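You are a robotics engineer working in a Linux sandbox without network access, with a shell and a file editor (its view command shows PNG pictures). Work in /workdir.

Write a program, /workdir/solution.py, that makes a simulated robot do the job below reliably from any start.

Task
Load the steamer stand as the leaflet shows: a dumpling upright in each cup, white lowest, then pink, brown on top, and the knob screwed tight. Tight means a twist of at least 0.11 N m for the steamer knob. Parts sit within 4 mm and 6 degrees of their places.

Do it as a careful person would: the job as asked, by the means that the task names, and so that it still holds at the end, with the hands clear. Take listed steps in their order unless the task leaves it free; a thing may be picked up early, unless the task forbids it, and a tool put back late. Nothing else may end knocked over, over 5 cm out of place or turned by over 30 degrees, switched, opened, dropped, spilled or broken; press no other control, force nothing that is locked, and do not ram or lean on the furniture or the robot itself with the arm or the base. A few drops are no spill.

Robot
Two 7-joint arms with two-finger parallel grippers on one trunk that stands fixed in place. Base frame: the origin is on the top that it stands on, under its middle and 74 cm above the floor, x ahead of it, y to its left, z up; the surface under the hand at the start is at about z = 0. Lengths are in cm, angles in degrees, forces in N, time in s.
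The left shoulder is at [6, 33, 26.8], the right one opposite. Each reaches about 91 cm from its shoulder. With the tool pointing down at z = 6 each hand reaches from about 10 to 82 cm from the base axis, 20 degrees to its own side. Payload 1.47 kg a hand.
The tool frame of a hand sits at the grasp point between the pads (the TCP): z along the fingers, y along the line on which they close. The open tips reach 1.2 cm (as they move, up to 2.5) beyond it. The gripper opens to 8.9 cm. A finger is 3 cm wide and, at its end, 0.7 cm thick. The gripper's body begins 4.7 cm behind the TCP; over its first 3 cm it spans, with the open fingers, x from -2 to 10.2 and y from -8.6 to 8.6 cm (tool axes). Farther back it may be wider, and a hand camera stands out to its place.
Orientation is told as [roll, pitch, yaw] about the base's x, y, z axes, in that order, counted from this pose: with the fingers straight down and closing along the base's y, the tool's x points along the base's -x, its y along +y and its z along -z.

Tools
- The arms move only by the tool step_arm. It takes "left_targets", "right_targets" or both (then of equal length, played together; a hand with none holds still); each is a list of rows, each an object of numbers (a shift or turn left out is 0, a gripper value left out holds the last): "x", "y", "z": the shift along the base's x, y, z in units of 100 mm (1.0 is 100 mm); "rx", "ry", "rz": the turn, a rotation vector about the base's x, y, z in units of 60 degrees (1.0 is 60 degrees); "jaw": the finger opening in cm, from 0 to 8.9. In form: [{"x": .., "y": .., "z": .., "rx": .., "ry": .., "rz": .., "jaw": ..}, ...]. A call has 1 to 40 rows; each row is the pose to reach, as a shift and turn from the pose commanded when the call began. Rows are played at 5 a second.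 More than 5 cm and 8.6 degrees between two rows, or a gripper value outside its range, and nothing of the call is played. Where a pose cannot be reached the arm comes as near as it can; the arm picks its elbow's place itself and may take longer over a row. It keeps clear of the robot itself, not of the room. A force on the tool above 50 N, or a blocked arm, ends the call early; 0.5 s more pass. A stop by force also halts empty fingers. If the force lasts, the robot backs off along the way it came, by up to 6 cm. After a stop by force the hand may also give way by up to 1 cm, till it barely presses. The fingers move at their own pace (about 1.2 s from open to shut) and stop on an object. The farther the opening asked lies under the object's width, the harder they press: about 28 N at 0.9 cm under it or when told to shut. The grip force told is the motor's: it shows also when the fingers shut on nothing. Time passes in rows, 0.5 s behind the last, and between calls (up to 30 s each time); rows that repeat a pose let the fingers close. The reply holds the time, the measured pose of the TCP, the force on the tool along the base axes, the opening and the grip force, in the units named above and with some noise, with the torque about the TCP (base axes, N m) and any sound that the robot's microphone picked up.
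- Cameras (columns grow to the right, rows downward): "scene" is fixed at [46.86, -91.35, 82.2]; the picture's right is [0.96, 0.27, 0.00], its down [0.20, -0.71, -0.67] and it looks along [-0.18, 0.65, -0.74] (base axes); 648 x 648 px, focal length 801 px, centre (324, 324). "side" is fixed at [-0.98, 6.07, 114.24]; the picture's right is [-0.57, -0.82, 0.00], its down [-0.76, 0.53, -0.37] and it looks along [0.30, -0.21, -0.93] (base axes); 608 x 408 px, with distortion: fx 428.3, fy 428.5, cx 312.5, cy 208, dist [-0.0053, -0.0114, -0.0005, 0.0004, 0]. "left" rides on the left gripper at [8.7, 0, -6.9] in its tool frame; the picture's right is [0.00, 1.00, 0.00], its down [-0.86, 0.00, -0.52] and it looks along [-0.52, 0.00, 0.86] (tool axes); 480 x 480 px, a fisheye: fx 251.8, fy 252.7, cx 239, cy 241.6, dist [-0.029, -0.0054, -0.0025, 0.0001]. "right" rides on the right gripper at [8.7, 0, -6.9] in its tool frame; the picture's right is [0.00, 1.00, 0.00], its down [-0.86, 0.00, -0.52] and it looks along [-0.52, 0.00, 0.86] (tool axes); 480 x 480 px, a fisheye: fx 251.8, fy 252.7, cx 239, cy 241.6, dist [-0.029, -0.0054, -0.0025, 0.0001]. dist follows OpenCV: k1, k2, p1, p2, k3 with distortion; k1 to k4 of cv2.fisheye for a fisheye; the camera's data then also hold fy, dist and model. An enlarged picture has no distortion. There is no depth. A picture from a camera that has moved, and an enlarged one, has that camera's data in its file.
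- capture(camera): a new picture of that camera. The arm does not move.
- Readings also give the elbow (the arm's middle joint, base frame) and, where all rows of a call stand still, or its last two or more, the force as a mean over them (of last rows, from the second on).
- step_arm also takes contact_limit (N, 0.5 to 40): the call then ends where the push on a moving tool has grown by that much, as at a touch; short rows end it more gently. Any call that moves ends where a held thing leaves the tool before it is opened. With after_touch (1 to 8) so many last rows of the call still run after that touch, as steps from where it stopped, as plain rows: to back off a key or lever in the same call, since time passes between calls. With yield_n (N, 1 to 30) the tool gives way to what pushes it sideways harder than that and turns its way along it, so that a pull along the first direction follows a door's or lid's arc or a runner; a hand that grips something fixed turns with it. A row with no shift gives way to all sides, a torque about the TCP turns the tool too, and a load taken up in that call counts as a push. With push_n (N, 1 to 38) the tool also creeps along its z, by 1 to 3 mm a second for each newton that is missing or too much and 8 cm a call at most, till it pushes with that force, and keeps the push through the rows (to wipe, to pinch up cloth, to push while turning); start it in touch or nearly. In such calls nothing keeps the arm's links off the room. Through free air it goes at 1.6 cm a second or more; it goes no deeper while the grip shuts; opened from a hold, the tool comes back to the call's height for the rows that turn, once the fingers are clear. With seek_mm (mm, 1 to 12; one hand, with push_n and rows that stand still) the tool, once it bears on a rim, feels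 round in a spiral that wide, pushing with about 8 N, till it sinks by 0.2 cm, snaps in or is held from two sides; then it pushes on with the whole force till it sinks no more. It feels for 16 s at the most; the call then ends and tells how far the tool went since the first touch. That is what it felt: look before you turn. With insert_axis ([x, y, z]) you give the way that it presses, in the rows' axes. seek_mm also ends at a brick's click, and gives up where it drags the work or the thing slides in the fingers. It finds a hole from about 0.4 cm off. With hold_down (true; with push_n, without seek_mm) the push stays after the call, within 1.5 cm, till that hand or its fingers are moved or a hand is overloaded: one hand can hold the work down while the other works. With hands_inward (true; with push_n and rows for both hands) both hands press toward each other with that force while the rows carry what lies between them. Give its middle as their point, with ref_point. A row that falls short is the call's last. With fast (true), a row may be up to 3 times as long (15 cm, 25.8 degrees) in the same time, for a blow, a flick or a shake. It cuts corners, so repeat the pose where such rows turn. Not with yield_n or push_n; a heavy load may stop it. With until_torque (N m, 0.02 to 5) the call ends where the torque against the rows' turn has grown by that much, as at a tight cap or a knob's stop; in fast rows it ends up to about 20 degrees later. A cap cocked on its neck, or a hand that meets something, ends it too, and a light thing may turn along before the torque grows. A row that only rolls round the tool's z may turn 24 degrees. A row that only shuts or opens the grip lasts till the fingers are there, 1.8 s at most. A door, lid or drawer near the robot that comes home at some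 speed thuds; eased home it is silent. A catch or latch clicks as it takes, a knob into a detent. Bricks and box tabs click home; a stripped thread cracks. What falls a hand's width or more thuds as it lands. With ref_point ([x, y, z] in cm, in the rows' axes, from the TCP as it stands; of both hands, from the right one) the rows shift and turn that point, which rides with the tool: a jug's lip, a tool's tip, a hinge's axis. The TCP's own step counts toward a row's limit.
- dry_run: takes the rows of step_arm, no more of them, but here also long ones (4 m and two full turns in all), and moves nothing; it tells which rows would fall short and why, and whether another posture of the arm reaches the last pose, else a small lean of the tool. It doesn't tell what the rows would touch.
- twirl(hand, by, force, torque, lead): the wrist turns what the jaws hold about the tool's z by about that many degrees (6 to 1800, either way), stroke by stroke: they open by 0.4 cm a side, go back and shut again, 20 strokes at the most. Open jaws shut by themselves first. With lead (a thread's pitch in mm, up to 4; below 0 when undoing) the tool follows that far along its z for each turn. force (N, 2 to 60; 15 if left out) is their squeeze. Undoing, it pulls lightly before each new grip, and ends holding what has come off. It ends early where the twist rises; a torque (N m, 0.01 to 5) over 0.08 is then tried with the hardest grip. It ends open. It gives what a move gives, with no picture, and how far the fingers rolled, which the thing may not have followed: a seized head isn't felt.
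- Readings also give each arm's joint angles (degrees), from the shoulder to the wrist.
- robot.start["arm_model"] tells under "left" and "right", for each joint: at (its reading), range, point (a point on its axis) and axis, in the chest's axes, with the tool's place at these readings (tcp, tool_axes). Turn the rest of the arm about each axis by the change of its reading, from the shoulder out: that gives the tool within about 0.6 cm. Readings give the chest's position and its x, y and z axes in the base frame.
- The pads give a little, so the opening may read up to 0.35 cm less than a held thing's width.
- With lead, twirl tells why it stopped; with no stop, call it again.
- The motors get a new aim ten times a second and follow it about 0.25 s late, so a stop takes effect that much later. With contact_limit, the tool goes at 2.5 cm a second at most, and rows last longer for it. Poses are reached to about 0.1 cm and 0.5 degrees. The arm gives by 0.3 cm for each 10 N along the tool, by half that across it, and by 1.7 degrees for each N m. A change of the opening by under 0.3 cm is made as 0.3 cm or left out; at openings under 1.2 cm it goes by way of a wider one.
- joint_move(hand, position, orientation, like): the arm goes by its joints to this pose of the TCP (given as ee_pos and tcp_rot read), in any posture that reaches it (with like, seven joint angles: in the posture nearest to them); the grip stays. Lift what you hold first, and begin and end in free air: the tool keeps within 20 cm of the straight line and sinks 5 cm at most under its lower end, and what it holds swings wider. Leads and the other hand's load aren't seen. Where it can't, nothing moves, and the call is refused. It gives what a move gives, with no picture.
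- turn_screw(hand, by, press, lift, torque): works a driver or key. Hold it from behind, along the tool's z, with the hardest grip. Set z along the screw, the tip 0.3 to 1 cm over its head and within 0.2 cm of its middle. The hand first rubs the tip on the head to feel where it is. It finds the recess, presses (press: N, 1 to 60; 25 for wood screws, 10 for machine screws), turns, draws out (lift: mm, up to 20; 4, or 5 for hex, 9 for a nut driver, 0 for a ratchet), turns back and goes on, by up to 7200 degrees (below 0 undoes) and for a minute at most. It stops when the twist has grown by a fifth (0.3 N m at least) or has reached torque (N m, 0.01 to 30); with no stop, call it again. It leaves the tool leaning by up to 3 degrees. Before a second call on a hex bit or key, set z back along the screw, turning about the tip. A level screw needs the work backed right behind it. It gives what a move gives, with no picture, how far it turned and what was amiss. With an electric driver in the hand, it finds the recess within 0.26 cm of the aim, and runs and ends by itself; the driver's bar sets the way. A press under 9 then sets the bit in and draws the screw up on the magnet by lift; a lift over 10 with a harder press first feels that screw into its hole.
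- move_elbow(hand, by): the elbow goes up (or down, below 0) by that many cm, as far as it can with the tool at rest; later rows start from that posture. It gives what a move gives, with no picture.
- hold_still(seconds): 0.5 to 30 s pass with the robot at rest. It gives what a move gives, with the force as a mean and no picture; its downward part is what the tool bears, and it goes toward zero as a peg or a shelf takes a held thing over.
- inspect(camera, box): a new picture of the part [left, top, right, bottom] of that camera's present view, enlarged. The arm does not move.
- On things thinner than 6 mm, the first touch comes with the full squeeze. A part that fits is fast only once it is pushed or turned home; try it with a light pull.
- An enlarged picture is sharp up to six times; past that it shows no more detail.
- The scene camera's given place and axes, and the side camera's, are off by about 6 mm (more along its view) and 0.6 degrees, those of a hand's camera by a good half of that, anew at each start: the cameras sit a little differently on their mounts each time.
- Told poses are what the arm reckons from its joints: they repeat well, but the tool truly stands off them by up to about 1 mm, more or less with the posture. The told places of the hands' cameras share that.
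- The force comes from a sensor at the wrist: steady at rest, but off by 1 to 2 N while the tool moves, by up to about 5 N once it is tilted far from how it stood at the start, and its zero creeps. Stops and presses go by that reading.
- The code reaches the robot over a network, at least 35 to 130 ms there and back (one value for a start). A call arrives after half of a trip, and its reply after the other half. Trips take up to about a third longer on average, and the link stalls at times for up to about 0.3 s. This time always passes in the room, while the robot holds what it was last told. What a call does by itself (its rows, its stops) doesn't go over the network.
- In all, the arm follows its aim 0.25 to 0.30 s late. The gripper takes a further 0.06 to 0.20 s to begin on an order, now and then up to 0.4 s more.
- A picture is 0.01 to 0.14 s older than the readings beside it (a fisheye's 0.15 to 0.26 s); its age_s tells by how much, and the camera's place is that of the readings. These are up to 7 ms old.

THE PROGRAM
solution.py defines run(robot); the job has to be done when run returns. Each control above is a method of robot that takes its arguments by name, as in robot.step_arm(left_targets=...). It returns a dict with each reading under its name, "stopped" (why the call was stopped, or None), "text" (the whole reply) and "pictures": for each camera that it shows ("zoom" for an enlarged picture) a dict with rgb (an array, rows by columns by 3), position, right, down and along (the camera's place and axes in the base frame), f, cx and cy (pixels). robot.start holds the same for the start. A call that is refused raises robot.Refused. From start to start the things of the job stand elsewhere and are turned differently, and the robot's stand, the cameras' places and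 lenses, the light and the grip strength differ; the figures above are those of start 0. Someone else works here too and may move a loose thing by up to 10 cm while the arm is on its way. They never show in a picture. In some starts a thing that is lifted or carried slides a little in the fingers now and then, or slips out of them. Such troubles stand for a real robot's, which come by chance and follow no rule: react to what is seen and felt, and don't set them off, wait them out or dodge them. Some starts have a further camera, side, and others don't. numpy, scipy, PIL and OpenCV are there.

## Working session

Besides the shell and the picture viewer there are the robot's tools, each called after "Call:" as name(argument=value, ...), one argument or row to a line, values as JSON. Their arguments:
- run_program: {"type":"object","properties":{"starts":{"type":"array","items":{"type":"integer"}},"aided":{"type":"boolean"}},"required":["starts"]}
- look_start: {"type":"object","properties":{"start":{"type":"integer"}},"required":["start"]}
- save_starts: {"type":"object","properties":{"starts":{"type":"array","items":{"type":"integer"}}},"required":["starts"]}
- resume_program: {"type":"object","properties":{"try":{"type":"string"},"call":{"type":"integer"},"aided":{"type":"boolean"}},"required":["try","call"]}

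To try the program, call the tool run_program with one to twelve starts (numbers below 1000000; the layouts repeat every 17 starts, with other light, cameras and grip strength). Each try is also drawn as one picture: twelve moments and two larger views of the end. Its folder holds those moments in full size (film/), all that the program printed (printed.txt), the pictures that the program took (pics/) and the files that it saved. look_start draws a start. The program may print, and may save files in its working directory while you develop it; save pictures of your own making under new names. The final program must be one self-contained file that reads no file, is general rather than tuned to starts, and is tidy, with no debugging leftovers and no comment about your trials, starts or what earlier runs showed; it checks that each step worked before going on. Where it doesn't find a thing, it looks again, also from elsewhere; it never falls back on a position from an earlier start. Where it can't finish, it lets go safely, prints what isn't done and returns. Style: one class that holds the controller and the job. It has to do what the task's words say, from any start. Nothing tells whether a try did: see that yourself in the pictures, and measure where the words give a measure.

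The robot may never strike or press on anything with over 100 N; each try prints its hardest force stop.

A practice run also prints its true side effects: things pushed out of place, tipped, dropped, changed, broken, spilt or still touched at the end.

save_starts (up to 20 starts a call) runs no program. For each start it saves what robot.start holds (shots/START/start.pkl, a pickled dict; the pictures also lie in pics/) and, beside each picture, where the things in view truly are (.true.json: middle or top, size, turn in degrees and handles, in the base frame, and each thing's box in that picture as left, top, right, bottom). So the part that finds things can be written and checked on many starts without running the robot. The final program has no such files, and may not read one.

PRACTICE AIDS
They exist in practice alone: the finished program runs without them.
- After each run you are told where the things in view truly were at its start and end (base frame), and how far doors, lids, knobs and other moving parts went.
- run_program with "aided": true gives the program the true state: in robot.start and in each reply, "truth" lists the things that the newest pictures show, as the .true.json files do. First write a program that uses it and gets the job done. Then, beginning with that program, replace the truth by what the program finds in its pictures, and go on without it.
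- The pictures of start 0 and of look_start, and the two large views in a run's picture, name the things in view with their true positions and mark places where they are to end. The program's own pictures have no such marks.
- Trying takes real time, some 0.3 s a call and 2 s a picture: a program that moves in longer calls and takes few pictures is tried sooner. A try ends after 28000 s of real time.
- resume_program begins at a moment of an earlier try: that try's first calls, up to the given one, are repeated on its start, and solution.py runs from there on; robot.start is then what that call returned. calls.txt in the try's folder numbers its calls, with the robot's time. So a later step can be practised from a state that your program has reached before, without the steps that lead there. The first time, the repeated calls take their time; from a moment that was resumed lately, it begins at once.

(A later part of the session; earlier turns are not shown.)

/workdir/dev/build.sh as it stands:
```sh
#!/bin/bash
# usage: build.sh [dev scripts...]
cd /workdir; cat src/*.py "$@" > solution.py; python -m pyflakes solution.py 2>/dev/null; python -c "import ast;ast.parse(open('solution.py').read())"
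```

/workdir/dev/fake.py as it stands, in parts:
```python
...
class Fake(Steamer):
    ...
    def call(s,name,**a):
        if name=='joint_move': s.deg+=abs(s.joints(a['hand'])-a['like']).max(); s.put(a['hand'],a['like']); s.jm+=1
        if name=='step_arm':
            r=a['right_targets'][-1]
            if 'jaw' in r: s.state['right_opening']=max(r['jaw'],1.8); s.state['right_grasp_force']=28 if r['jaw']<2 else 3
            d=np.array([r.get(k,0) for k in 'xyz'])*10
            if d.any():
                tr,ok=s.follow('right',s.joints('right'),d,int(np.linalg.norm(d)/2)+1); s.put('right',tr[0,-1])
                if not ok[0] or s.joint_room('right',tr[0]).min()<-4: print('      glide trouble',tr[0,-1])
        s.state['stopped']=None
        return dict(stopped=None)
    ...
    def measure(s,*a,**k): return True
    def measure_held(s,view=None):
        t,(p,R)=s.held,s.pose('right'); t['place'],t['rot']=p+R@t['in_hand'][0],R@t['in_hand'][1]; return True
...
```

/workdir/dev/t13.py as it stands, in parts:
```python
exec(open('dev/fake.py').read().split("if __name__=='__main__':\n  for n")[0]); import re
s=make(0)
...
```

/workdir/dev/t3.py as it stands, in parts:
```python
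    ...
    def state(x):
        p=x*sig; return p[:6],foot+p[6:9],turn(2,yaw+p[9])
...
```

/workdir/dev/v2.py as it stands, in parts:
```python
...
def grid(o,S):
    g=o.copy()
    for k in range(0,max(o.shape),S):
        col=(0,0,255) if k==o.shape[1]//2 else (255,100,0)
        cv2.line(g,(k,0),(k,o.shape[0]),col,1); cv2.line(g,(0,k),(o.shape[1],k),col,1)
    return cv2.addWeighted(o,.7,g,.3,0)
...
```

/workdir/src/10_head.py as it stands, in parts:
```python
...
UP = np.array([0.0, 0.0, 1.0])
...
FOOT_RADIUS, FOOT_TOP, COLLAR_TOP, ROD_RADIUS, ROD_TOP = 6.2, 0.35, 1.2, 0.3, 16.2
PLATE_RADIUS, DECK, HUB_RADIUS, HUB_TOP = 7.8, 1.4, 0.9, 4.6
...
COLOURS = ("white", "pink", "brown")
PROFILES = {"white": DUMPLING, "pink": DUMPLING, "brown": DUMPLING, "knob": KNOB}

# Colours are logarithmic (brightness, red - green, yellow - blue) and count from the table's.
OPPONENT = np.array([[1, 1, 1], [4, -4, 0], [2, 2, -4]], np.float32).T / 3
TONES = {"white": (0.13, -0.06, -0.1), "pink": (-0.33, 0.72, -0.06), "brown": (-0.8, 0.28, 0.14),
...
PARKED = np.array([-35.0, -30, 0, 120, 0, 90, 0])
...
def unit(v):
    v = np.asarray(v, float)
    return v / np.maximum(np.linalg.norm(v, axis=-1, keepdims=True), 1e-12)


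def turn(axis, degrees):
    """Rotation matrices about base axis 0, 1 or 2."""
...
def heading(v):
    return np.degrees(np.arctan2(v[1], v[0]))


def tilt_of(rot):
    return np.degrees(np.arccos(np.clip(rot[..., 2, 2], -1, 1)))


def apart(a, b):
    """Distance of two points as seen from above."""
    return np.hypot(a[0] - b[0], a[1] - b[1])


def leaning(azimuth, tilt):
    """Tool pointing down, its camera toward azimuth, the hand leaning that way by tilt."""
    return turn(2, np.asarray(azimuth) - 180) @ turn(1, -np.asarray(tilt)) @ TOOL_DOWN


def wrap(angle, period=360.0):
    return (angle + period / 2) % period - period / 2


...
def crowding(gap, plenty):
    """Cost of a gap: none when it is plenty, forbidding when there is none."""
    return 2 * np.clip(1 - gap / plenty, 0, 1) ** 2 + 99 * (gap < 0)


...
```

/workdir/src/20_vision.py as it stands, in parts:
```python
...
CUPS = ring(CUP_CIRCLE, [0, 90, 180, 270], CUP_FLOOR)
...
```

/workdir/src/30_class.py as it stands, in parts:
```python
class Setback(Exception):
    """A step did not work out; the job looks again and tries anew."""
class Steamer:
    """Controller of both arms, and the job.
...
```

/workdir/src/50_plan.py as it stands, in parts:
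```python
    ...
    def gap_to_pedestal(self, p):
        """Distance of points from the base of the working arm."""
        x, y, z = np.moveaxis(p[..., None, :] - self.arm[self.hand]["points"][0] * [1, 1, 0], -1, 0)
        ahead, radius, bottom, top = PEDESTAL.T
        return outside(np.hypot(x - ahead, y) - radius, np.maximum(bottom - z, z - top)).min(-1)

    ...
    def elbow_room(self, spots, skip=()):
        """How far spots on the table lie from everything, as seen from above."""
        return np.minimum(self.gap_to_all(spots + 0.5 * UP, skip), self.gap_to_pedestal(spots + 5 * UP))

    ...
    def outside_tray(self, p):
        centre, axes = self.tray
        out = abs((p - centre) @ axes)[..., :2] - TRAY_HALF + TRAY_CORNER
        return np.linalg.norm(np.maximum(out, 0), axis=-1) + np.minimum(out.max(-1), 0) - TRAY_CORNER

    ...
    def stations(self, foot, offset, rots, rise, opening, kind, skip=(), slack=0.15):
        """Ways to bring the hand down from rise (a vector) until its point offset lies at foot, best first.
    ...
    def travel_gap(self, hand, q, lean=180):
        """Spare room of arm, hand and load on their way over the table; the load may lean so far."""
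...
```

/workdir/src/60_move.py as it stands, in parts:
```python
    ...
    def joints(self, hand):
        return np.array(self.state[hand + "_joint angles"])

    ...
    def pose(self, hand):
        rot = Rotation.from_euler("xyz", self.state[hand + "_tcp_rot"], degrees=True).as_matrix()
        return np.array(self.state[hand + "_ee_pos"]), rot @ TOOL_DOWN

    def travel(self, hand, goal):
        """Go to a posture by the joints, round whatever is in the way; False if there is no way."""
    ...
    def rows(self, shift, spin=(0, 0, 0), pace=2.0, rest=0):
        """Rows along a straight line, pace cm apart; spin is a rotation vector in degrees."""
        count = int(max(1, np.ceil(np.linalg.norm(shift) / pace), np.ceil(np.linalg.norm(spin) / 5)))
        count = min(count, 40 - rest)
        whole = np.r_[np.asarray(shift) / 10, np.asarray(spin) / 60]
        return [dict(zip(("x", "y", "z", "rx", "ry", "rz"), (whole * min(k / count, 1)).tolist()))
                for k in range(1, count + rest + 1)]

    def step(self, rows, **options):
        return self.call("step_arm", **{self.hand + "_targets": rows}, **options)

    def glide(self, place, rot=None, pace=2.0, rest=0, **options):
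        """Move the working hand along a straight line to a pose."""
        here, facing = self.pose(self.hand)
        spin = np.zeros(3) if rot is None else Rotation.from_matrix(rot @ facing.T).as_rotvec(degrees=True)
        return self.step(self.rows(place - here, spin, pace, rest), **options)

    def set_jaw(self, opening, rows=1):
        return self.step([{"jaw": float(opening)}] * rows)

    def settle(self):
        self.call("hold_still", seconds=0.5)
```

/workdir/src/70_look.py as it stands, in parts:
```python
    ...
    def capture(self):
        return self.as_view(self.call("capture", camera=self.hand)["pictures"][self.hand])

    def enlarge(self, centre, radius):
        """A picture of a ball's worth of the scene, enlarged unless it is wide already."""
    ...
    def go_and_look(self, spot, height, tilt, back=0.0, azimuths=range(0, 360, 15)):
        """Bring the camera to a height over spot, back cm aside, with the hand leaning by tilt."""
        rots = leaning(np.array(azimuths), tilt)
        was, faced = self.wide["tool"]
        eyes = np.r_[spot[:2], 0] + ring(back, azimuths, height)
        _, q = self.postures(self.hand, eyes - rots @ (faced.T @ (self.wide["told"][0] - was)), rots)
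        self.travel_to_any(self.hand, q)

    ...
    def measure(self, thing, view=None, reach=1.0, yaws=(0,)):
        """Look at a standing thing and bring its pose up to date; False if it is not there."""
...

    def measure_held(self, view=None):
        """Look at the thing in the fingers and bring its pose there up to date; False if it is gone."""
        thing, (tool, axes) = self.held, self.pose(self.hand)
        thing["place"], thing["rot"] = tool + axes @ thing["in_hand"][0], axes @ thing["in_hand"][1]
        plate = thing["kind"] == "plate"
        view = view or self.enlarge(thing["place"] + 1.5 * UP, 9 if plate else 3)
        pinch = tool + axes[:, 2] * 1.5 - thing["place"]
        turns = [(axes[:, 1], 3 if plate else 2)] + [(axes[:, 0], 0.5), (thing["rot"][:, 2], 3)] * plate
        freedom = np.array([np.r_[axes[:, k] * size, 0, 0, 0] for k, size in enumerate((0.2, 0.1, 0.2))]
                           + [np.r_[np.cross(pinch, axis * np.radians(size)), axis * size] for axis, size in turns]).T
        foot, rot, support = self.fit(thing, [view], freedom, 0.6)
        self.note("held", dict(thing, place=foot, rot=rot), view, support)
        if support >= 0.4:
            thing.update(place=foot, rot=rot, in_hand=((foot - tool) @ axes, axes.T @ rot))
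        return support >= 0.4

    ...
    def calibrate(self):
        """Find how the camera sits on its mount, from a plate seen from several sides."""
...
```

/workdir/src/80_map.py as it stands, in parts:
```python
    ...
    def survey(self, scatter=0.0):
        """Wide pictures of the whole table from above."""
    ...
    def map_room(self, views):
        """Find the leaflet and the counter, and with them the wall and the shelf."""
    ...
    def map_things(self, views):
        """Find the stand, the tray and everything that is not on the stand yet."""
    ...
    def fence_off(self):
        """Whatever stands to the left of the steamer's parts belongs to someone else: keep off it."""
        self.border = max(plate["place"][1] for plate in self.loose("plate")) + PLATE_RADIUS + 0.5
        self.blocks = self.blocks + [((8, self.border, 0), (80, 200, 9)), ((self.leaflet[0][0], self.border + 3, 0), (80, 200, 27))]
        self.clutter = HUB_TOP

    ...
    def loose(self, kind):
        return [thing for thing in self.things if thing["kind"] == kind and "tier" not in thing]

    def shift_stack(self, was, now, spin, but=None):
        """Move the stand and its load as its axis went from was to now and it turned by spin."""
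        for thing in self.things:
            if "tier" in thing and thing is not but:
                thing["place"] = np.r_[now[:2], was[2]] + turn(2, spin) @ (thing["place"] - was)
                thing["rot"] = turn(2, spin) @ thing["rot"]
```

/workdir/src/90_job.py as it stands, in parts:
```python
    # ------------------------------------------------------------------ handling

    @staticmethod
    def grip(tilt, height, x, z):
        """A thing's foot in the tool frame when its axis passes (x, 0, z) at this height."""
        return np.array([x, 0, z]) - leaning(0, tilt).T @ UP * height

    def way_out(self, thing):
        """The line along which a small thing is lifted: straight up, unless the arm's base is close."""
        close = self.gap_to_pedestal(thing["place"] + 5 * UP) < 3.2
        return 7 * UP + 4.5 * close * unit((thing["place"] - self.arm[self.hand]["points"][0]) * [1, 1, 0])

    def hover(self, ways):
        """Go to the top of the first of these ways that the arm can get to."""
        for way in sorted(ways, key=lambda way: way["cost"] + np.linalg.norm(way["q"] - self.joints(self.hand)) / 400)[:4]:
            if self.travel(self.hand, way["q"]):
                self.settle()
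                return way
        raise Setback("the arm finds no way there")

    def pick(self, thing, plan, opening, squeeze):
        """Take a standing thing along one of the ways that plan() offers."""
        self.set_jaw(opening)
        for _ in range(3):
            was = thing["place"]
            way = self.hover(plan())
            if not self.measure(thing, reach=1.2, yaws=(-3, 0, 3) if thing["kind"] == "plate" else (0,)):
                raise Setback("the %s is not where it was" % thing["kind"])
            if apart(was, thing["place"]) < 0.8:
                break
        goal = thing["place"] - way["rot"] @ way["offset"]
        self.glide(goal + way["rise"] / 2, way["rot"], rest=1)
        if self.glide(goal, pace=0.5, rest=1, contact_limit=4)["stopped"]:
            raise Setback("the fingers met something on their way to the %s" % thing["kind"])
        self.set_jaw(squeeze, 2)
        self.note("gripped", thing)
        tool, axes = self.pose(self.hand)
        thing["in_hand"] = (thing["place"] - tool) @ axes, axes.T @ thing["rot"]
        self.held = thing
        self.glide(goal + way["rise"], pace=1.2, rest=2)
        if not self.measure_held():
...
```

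```bash
cd /workdir && cat > dev/sub.py <<'E'
def sub(p,*pairs):
    p='/workdir/'+p; t=open(p).read()
    for a,b in zip(pairs[::2],pairs[1::2]):
        assert t.count(a)==1,(p,a,t.count(a)); t=t.replace(a,b)
    open(p,'w').write(t)
E
cp src/90_job.py dev/old_job.py
python - <<'E'
exec(open('dev/sub.py').read())
sub('src/10_head.py','''
# Colours are''','''# Finger openings: to come round a thing, to hold it, to let it go, and the range that it holds them at.
JAWS = {"plate": (3.6, 0.0, 3.2, (1.3, 2.1)), "stand": (3.0, 0.0, 3.0, (0.2, 1.0)), "knob": (4.4, 0.0, 4.0, (2.3, 3.4)),
        **{colour: (4.6, 2.9, 3.8, (2.7, 3.6)) for colour in COLOURS}}
AZIMUTHS = np.arange(0, 360, 10.0)

# Colours are''')
sub('src/60_move.py','''    def step(self, rows, **options):
        return self.call("step_arm", **{self.hand + "_targets": rows}, **options)
''','''    def step(self, rows, **options):
        """Play rows with the working hand; True if the call ended early."""
        return bool(self.call("step_arm", **{self.hand + "_targets": rows}, **options)["stopped"])
''','''        """Move the working hand along a straight line to a pose."""''','''        """Move the working hand along a straight line to a pose; True if a touch that was asked for ended it."""''',
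'''        return self.step(self.rows(place - here, spin, pace, rest), **options)

    def set_jaw(self, opening, rows=1):
        return self.step([{"jaw": float(opening)}] * rows)
''','''        stopped = self.step(self.rows(place - here, spin, pace, rest), **options)
        if stopped and not options:
            raise Setback("the hand was stopped: " + self.state["stopped"])
        if not stopped and np.linalg.norm(self.pose(self.hand)[0] - place) > 0.6:
            raise Setback("the hand fell short of its aim")
        return stopped

    def shift(self, by, **options):
        return self.glide(self.pose(self.hand)[0] + by, **options)

    def set_jaw(self, opening):
        """Drive the fingers to an opening and wait until they are at rest."""
        for _ in range(8):
            before = self.opening(self.hand)
            if not self.step([{"jaw": float(opening)}]) and abs(self.opening(self.hand) - before) < 0.07:
                break
''')
open('src/90_job.py','w').write('''
    # ------------------------------------------------------------------ handling

    @staticmethod
    def grip(tilt, height, x, z):
        """An upright thing's foot in the tool frame when its axis passes (x, 0, z) at this height."""
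        return np.array([x, 0, z]) - leaning(0, tilt).T @ UP * height

    def approaches(self, thing, tilt, offset):
        """Ways to come at a standing thing with the hand leaning by tilt."""
        rise = 7 * UP
        if thing["kind"] in PROFILES and self.gap_to_pedestal(thing["place"] + 5 * UP) < 3.2:
            rise = rise + 4.5 * unit((thing["place"] - self.arm[self.hand]["points"][0]) * [1, 1, 0])
        return self.stations(thing["place"], offset, leaning(AZIMUTHS, tilt), rise, JAWS[thing["kind"]][0], thing["kind"], [thing])

    def hover(self, ways):
        """Go to the top of the best of these ways that the arm can get to."""
        for way in sorted(ways, key=lambda way: way["cost"] + np.linalg.norm(way["q"] - self.joints(self.hand)) / 400)[:4]:
            if self.travel(self.hand, way["q"]):
                self.settle()
                return way
        raise Setback("the arm finds no way there")

    def gripping(self, kind):
        """Whether the fingers feel as they do on this kind of thing."""
        least, most = JAWS[kind][3]
        return least < self.opening(self.hand) < most and self.state[self.hand + "_grasp_force"] > 1.0

    def close_on(self, thing, way):
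        """Bring the fingers down round a thing and close them."""
        goal = thing["place"] - way["rot"] @ way["offset"]
        if self.glide(goal, way["rot"], pace=0.5, rest=1, contact_limit=4):
            raise Setback("the fingers met something on their way to the %s" % thing["kind"])
        self.set_jaw(JAWS[thing["kind"]][1])
        self.note("gripped", thing)
        if not self.gripping(thing["kind"]):
            raise Setback("the fingers did not get hold of the %s" % thing["kind"])

    def pick(self, thing, plan):
        """Take a thing along one of the ways that plan() offers."""
        self.set_jaw(JAWS[thing["kind"]][0])
        for _ in range(3):
            was = thing["place"]
            way = self.hover(plan())
            self.locate(thing, reach=1.2)
            if apart(was, thing["place"]) < 0.8:
                break
        self.glide(thing["place"] - way["rot"] @ way["offset"] + way["rise"] / 2, way["rot"], rest=3)
        self.locate(thing, reach=0.4)
        self.close_on(thing, way)
        tool, axes = self.pose(self.hand)
        thing["in_hand"] = (thing["place"] - tool) @ axes, axes.T @ thing["rot"]
        self.held = thing
        self.check_held(standing=True)
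        self.shift(way["rise"] / 10, pace=0.2)
        self.shift(way["rise"] * 0.9, pace=1.2, rest=2)
        self.check_held()

    def locate(self, thing, view=None, reach=1.0):
        if not self.measure(thing, view, reach, (-3, 0, 3) if thing["kind"] == "plate" else (0,)):
            raise Setback("the %s is not where it was" % thing["kind"])

    def check_held(self, view=None, standing=False):
        if not (self.gripping(self.held["kind"]) and self.measure_held(view, standing)):
            raise Setback("the %s has slipped in the fingers" % self.held["kind"])

    def carrying(self, foot, rise, yaws=AZIMUTHS, slack=0.15):
        """Ways to set the held thing down upright at foot, turned to one of the yaws."""
        (offset, rot), kind = self.held["in_hand"], self.held["kind"]
        return self.stations(foot, offset, turn(2, yaws) @ rot.T, rise * UP, JAWS[kind][2], kind, slack=slack)

    def hold_at(self, foot, yaw=None, **options):
        """Bring the held thing's foot to a place, upright, and turned to yaw if one is given."""
        offset, rot = self.held["in_hand"]
        now = self.pose(self.hand)[1] @ rot
        righted = Rotation.align_vectors(UP, now[:, 2])[0].as_matrix() @ now
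        if yaw is not None:
            righted = turn(2, wrap(yaw - heading(righted[:, 0]), 90)) @ righted
        return self.glide(foot - righted @ rot.T @ offset, righted @ rot.T, **options)

    def held_pose(self):
        (tool, axes), (offset, rot) = self.pose(self.hand), self.held["in_hand"]
        return tool + axes @ offset, axes @ rot

    def let_go(self, foot):
        """Open the fingers; the thing is then taken to stand at foot."""
        thing = self.held
        thing.update(place=foot, rot=turn(2, heading(self.held_pose()[1][:, 0])))
        self.held = None
        self.set_jaw(JAWS[thing["kind"]][2])

    def put_down(self):
        """Set the held thing upright on a free spot of the table."""
        radius = PLATE_RADIUS if self.held["kind"] == "plate" else 4.5
        spots = grid((24, 52), (-76, self.border), 1.5).reshape(-1, 3)
        cost = crowding(self.elbow_room(spots) - radius - 0.5, 3) + np.linalg.norm(spots - self.pose(self.hand)[0], axis=1) / 40
        if self.tray:
            cost += 99 * (self.outside_tray(spots) < 0)
        for k in np.argsort(cost)[:60:6]:
            ways = self.carrying(spots[k], 6) if cost[k] < 99 else []
            if ways:
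                self.hover(ways)
                self.check_held()
                if not self.hold_at(spots[k] + 0.1 * UP, pace=0.4, rest=1, contact_limit=3) or self.held_pose()[0][2] < 0.6:
                    self.let_go(spots[k])
                    self.shift(6 * UP, pace=1.2)
                    return
                self.shift(6 * UP, pace=1.2)
        raise Setback("no free spot was found for the %s" % self.held["kind"])

    def top(self):
        return self.plates[-1] if self.plates else self.stand

    def stack(self):
        return [thing for thing in self.things if "tier" in thing]

    def measure_stack(self, view=None):
        """Look at the top of the stack and bring the poses of all its parts up to date."""
        top = self.top()
        was, faced = top["place"], heading(top["rot"][:, 0])
        if not self.measure(top, view, 0.8):
            raise Setback("the stand is not where it was")
        top["place"][2] = was[2]
        self.shift_stack(was, top["place"], wrap(heading(top["rot"][:, 0]) - faced), but=top)

    def nearest_loose(self, kind, place):
        if not self.loose(kind):
            raise Setback("no loose %s is in sight" % kind)
        return min(self.loose(kind), key=lambda thing: apart(thing["place"], place))

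    # ------------------------------------------------------------------ the job

    def make_room(self):
        """Set the stand a little aside if a plate on it would meet the arm's base or a loose thing."""
        here = self.stand["place"]
        if self.elbow_room(here, self.stack()) > PLATE_RADIUS + 0.6:
            return
        spots = here + grid((-4, 4.1), (-4, 4.1), 0.25).reshape(-1, 3)
        shifts = np.linalg.norm(spots - here, axis=1)
        merit = np.minimum(self.elbow_room(spots, self.stack()), PLATE_RADIUS + 1.4) - 0.3 * shifts - 99 * (shifts > 4)
        aside = spots[merit.argmax()] - here
        offset, opening = self.grip(25, ROD_TOP - 2.5, 0, 1.0), JAWS["stand"][0]
        self.set_jaw(opening)
        way = self.hover(self.stations(here, offset, leaning(AZIMUTHS, 25), 6 * UP + aside / 2, opening, "stand", [self.stand]))
        self.measure_stack()
        self.glide(self.stand["place"] - way["rot"] @ offset + 5 * UP, way["rot"])
        self.close_on(self.stand, way)
        start = self.pose(self.hand)[0]
        self.shift(0.3 * UP)
        self.shift(aside, pace=0.4, contact_limit=8)
        self.shift(-0.3 * UP, rest=1)
        self.shift_stack(self.stand["place"], self.stand["place"] + self.pose(self.hand)[0] - start, 0)
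        self.set_jaw(opening)
        self.shift(6 * UP, rest=2)
        self.measure_stack()

    def add_plate(self):
        """Thread a plate onto the rod, its cups over those of the plate below, and lower it to its seat."""
        self.make_room()
        seat = COLLAR_TOP + len(self.plates) * HUB_TOP
        rise, offset = ROD_TOP + 1.0 - seat, self.grip(37, 4.05, -0.3, 1.0)
        onto = self.stations(self.stand["place"] + seat * UP, offset, leaning(AZIMUTHS, 37), rise * UP, JAWS["plate"][2], "plate")
        plate = self.nearest_loose("plate", self.stand["place"])

        def plan():
            ways = []
            for way in self.approaches(plate, 37, offset):
                costs = [last["cost"] for last in onto if not self.plates or abs(wrap(heading(
                    (last["rot"] @ way["rot"].T @ plate["rot"])[:, 0]) - heading(self.top()["rot"][:, 0]), 90)) <= 5]
                if costs:
                    ways.append(dict(way, cost=way["cost"] + min(costs)))
            return ways

        self.pick(plate, plan)
        yaws = heading(self.top()["rot"][:, 0]) + np.arange(0, 360, 90 if self.plates else 10)
        self.hover(self.carrying(self.stand["place"] + seat * UP, rise, yaws))
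        for _ in range(3):
            view = self.capture()
            self.check_held(view)
            self.measure_stack(view)
            off = apart(plate["place"], self.stand["place"])
            self.hold_at(self.stand["place"] + (ROD_TOP + 0.7) * UP, yaws[0] if self.plates else None, rest=3)
            if off < 0.15:
                break
        for _ in range(4):
            self.shift((seat - 0.3 - self.held_pose()[0][2]) * UP, pace=0.5, contact_limit=5)
            self.note("down", plate, self.held_pose()[0])
            if self.held_pose()[0][2] < seat + 0.25:
                break
        else:
            raise Setback("the plate does not slide down the rod")
        self.let_go(self.stand["place"] + seat * UP)
        plate["tier"] = len(self.plates)
        self.plates.append(plate)
        self.shift(rise * UP, rest=2)
        self.measure_stack()

    def seat(self, cup):
        return self.top()["place"] + self.top()["rot"] @ CUPS[cup]

    def add_dumpling(self, colour, cup):
        """Set a dumpling upright in a cup of the top plate."""
        rise, drop = ROD_TOP + 0.5 - self.seat(cup)[2], 0.55 * UP
        dumpling = self.nearest_loose(colour, self.seat(cup))

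        def plan():
            ways = []
            for tilt, extra in ((20, 0), (14, 0), (27, 0.5), (33, 1)):
                offset = self.grip(tilt, 0.85, 0.85, 2.45)
                onto = self.stations(self.seat(cup) + drop, offset, leaning(AZIMUTHS, tilt), rise * UP, JAWS[colour][2], colour, slack=-0.35)
                if onto:
                    ways += [dict(way, cost=way["cost"] + onto[0]["cost"] + extra) for way in self.approaches(dumpling, tilt, offset)]
                if any(way["cost"] < 6 for way in ways):
                    break
            return ways

        self.pick(dumpling, plan)
        self.hover(self.carrying(self.seat(cup) + drop, rise, slack=-0.5))
        self.measure_stack()
        self.hold_at(self.seat(cup) + 4 * UP, rest=2)
        self.check_held()
        self.measure_stack(self.capture())
        self.hold_at(self.seat(cup) + 2 * UP)
        self.hold_at(self.seat(cup) + drop, pace=0.4, rest=1, contact_limit=4)
        self.note("lowered", dumpling, self.seat(cup), self.held_pose()[0])
        self.let_go(self.seat(cup))
        dumpling.update(tier=self.top()["tier"], cup=cup)
        self.shift(4 * UP, pace=1.0)
        self.shift((rise - 4) * UP, rest=2)
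        self.note("placed", dumpling, self.seat(cup))

    def fill(self, colour):
        for cup in range(4):
            if not any(thing.get("cup") == cup for thing in self.stack() if thing["kind"] == colour):
                self.add_dumpling(colour, cup)
        self.note("filled")

    def get_bearings(self, scatter):
        """Map the table; the first time, also map the room and calibrate the camera."""
        self.travel("left", PARKED)
        views = self.survey(scatter)
        if self.border is None:
            self.map_room(views)
            self.map_things(views)
            self.clutter = 9.0
            self.calibrate()
            self.map_room(views)
        self.map_things(views)
        if self.border is None:
            self.fence_off()

    def back_off(self):
        """Get the hand clear and empty after a setback."""
        self.settle()
        if self.held is not None and not self.gripping(self.held["kind"]):
            self.things = [thing for thing in self.things if thing is not self.held]
            self.held = None
        if self.held is None:
            self.set_jaw(min(self.opening(self.hand) + 0.9, 8.9))
        place = self.pose(self.hand)[0]
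        height = ROD_TOP + 6 if self.stand and apart(place, self.stand["place"]) < 11 else 11
        if place[2] < height:
            self.step(self.rows((height - place[2]) * UP, pace=1.0))
        if self.held is not None:
            self.put_down()

    def work(self):
        for attempt in range(8):
            try:
                if attempt:
                    self.back_off()
                self.get_bearings(min(2.0 * attempt, 6))
                for tier, colour in enumerate(COLOURS):
                    if len(self.plates) == tier:
                        self.add_plate()
                    if len(self.plates) == tier + 1:
                        self.fill(colour)
                self.add_knob()
                return
            except (Setback, self.robot.Refused) as trouble:
                print("Setback: %s." % trouble)
''')
sub('src/70_look.py','''    def measure_held(self, view=None):''','''    def measure_held(self, view=None, standing=False):''',
'''        thing["place"], thing["rot"] = tool + axes @ thing["in_hand"][0], axes @ thing["in_hand"][1]
        plate = thing["kind"] == "plate"
''','''        thing["place"], thing["rot"] = self.held_pose()
        plate = thing["kind"] == "plate"
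''','''        freedom = np.array([np.r_[axes[:, k] * size, 0, 0, 0] for k, size in enumerate((0.2, 0.1, 0.2))]
''','''        level = np.cross(axes[:, 1], UP)
        shifts = [0.1 * axes[:, 1]] + ([0.2 * level, 0.2 * UP] if plate else [0.2 * level] if standing else [0.3 * UP])
        freedom = np.array([np.r_[shift, 0, 0, 0] for shift in shifts]
''')
sub('src/80_map.py','''        self.border = max(plate["place"][1] for plate in self.loose("plate")) + PLATE_RADIUS + 0.5''','''        if len(self.loose("plate")) < 3:
            raise Setback("not all plates are in sight")
        self.border = max(plate["place"][1] for plate in self.loose("plate")) + PLATE_RADIUS + 0.5''')
E
cat > dev/dbg.py <<'E'


import pickle, time
np.set_printoptions(precision=2, suppress=True, linewidth=190)
_out = open('log.txt', 'w'); _print = print
def print(*a, **k):
    _print(*a, file=_out, flush=True)
    if str(a[0]).startswith(('Setback', 'Not', 'The')): _print(str(a[0])[:110])


class Dev(Steamer):
    log = []; calls = 0

    def true_of(s, thing):
        name = {'plate': 'steamer plate', 'stand': 'steamer stand'}.get(thing['kind'], thing['kind'])
        L = [t for t in s.state.get('truth') or [] if name in t['name']]
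        c = thing['place'] + thing['rot'][:, 2] * {'plate': 2.3, 'stand': 8.1, 'knob': 1.3}.get(thing['kind'], 1.6)
        return c, min(L, key=lambda t: np.linalg.norm(t['centre'] - c), default=None)

    def truth(s, thing):
        c, t = s.true_of(thing)
        if not t: return 'tilt %.0f' % tilt_of(thing['rot'])
        y = ' dyaw %.0f' % wrap(heading(thing['rot'][:, 0]) - t['yaw'], 90) if thing['kind'] == 'plate' else ''
        return 'est-true %s tilt %.0f/%s%s' % (c - t['centre'], tilt_of(thing['rot']), t['tilt'], y)

    def slim(s, v):
        return {k: cv2.imencode('.jpg', x, [1, 96, cv2.IMWRITE_JPEG_SAMPLING_FACTOR, cv2.IMWRITE_JPEG_SAMPLING_FACTOR_444])[1] if k == 'rgb' else x for k, x in v.items() if k not in ('energy', 'direction')}

    def keep(s, what, thing, views, **k):
        s.log.append(dict(what=what, thing=thing and dict(thing), views=[s.slim(v) for v in views], things=[dict(t) for t in s.things if t is not thing and t is not s.held], truth=s.state.get('truth'), mount=s.mount, blocks=s.blocks, leaflet=s.leaflet, tray=s.tray, border=s.border, t=s.state['t'], **k))

    def note(s, what, *a):
        d = s.state; head = '%6.1f c%d %-8s' % (d['t'], s.calls, what)
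        if what in ('measure', 'held'):
            print(head, '#%d' % len(s.log), a[0]['kind'], a[0]['place'], 'sup %.2f' % a[2], s.truth(a[0])); s.keep(what, a[0], [a[1]], support=a[2])
        elif what == 'calibrate': print(head, s.mount, len(a[1]), 'sup %.2f' % a[2], s.truth(a[0]))
        elif what == 'map':
            print(head, '#%d' % len(s.log), len(s.things), 'counter', np.array(s.blocks[3][1][1]), 'leaflet', s.leaflet[0][:2], ' '.join('%s(%.0f,%.0f)' % (t['kind'][:2], *t['place'][:2]) for t in s.things if 'tier' not in t or t is s.stand))
            s.keep(what, None, a[0])
        elif what == 'placed':
            c, t = s.true_of(a[0]); P = s.true_of(s.top())[1]
            if t and P:
                cups = np.array(P['centre']) + CUPS @ turn(2, P['yaw']).T; off = min((t['centre'] - cups)[:, :2], key=np.linalg.norm); R = s.pose('right')[1]
                print(head, 'off %.2f' % np.linalg.norm(off), 'out %.2f side %.2f' % (off @ np.cross(R[:, 1], UP)[:2], off @ R[:2, 1]), 'tilt', t['tilt'], 'z', t['centre'][2])
        elif what == 'filled':
            try:
                s.go_and_look(s.stand['place'], s.top()['place'][2] + 27, -20, -3); s.settle()
                print(head, '#%d' % len(s.log)); s.keep(what, s.top(), [s.enlarge(s.top()['place'] + 2 * UP, 9)])
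            except Setback: print(head, 'no view')
        else:
            print(head, a[0]['kind'] if a and isinstance(a[0], dict) else '', *[x for x in a if not isinstance(x, dict)], 'w', d['right_opening'], 'g', d['right_grasp_force'], 'F', d['right_contact_force'], 'T', d['right_ft_torque'])

    def save(s, name='state.pkl'):
        pickle.dump({k: v for k, v in s.__dict__.items() if k not in ('robot', 'state')} | dict(st={k: v for k, v in s.state.items() if k != 'pictures'}), open(name, 'wb'))
        print('SAVED', name, 't', s.state['t'], 'call', s.calls)

    @classmethod
    def load(c, robot, path):
        s = c.__new__(c); d = pickle.load(open(path, 'rb')); s.__dict__.update(d); s.robot = robot; s.state = dict(d['st']); s.state.update(robot.start); return s

    def dump(s):
        pickle.dump(s.log, open('log.pkl', 'wb')); print('cpu', time.process_time())

    def call(s, name, **a):
        try: r = Steamer.call(s, name, **a)
        except s.robot.Refused as e:
            print('       REFUSED', name, str(e)[:200], s.joints('right'), np.array(a.get('like', []))); raise
        s.calls += 1
        if name == 'joint_move' and abs(s.joints(a['hand']) - a['like']).max() > 12: print('       POSTURE', s.joints(a['hand']), np.array(a['like']))
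        if r.get('stopped'): print('%6.1f c%d   STOP' % (r['t'], s.calls), name, r['stopped'][:95], r['right_ee_pos'], 'w', r['right_opening'], 'g', r['right_grasp_force'])
        for l in r.get('text', '').split('\n'):
            if 'sound' in l.lower() or 'heard' in l.lower(): print('       SOUND', l[:150])
        return r

    def route(s, hand, a, b, barred, lean):
        t = time.process_time(); c = Steamer.route(s, hand, a, b, barred, lean)
        if c is None or len(c) > 5 or time.process_time() - t > 3: print('       ROUTE', c and len(c), a, b, s.travel_gap(hand, np.array([a, b])), '%.1fs' % (time.process_time() - t))
        return c
E
cat > dev/e8.py <<'E'


class Dev2(Dev):
    def add_knob(s):
        s.save('loaded.pkl')
        knob = s.nearest_loose('knob', s.stand['place'])
        s.pick(knob, lambda: s.approaches(knob, 0, s.grip(0, 1.0, 0, 2.45)))
        s.hover(s.carrying(s.stand['place'] + 15 * UP, 4))
        s.check_held(); s.measure_stack(s.capture())
        s.save('knob.pkl')


def run(robot):
    s = Dev2(robot)
    try: s.work()
    finally: s.dump()
E
python - <<'E'
exec(open('/workdir/dev/sub.py').read())
sub('dev/fake.py',"s.state['right_opening']=max(r['jaw'],1.8); s.state['right_grasp_force']=28 if r['jaw']<2 else 3","s.state['right_opening']=max(r['jaw'],1.8)",
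"    def measure_held(s,view=None):","    def gripping(s,k): return True\n    def measure_held(s,view=None,standing=False):",
"            d=np.array([r.get(k,0) for k in 'xyz'])*10\n","            d=np.array([r.get(k,0) for k in 'xyz'])*10\n            if 'contact_limit' in a and s.held and s.held['kind']=='plate': d[2]+=0.3\n")
E
(python dev/fake.py 0 1 2 3 4 5 6 7 8 > /tmp/a.txt 2>&1 &  python dev/fake.py 9 10 11 12 13 14 15 16 > /tmp/b.txt 2>&1; wait); cat /tmp/a.txt /tmp/b.txt | cut -c1-170 | paste -s | sed 's/\t   moves/ moves/g' | tr '\t' '\n' | grep -v "tilt.*cost [0-6]\."; dev/build.sh dev/dbg.py dev/e8.py
```

```text
0 17
1 17 moves 45 deg 2481 cpu 7
2 17 moves 50 deg 2093 cpu 7
3 17
      pick [ 20. -33.  10.] tilt 27 cost 8.7 [ 52. -52. -57. 164. -32.  84.  32.] moves 1 0.0s moves 51 deg 2470 cpu 7
4 17
      pick [ 53. -58.  10.] tilt 27 cost 7.0 [-14.  40. -13.  80.  -3.  85. -25.] moves 3 0.1s moves 64 deg 2880 cpu 7
5 17
6 17 moves 50 deg 2236 cpu 7
7 17 moves 49 deg 2626 cpu 7
8 17 moves 47 deg 1877 cpu 7
9 17
   SETBACK the arm finds no way there pink 2 None [array([ 58., -64.,   0.]), array([ 26., -70.,   0.])] moves 24 deg 1154 cpu 4
10 17 moves 50 deg 2086 cpu 8
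11 17
12 17 moves 46 deg 2418 cpu 6
13 16 moves 58 deg 2472 cpu 7
14 16 moves 41 deg 2452 cpu 6
15 16 moves 48 deg 2000 cpu 7
16 16 moves 49 deg 2128 cpu 7
```

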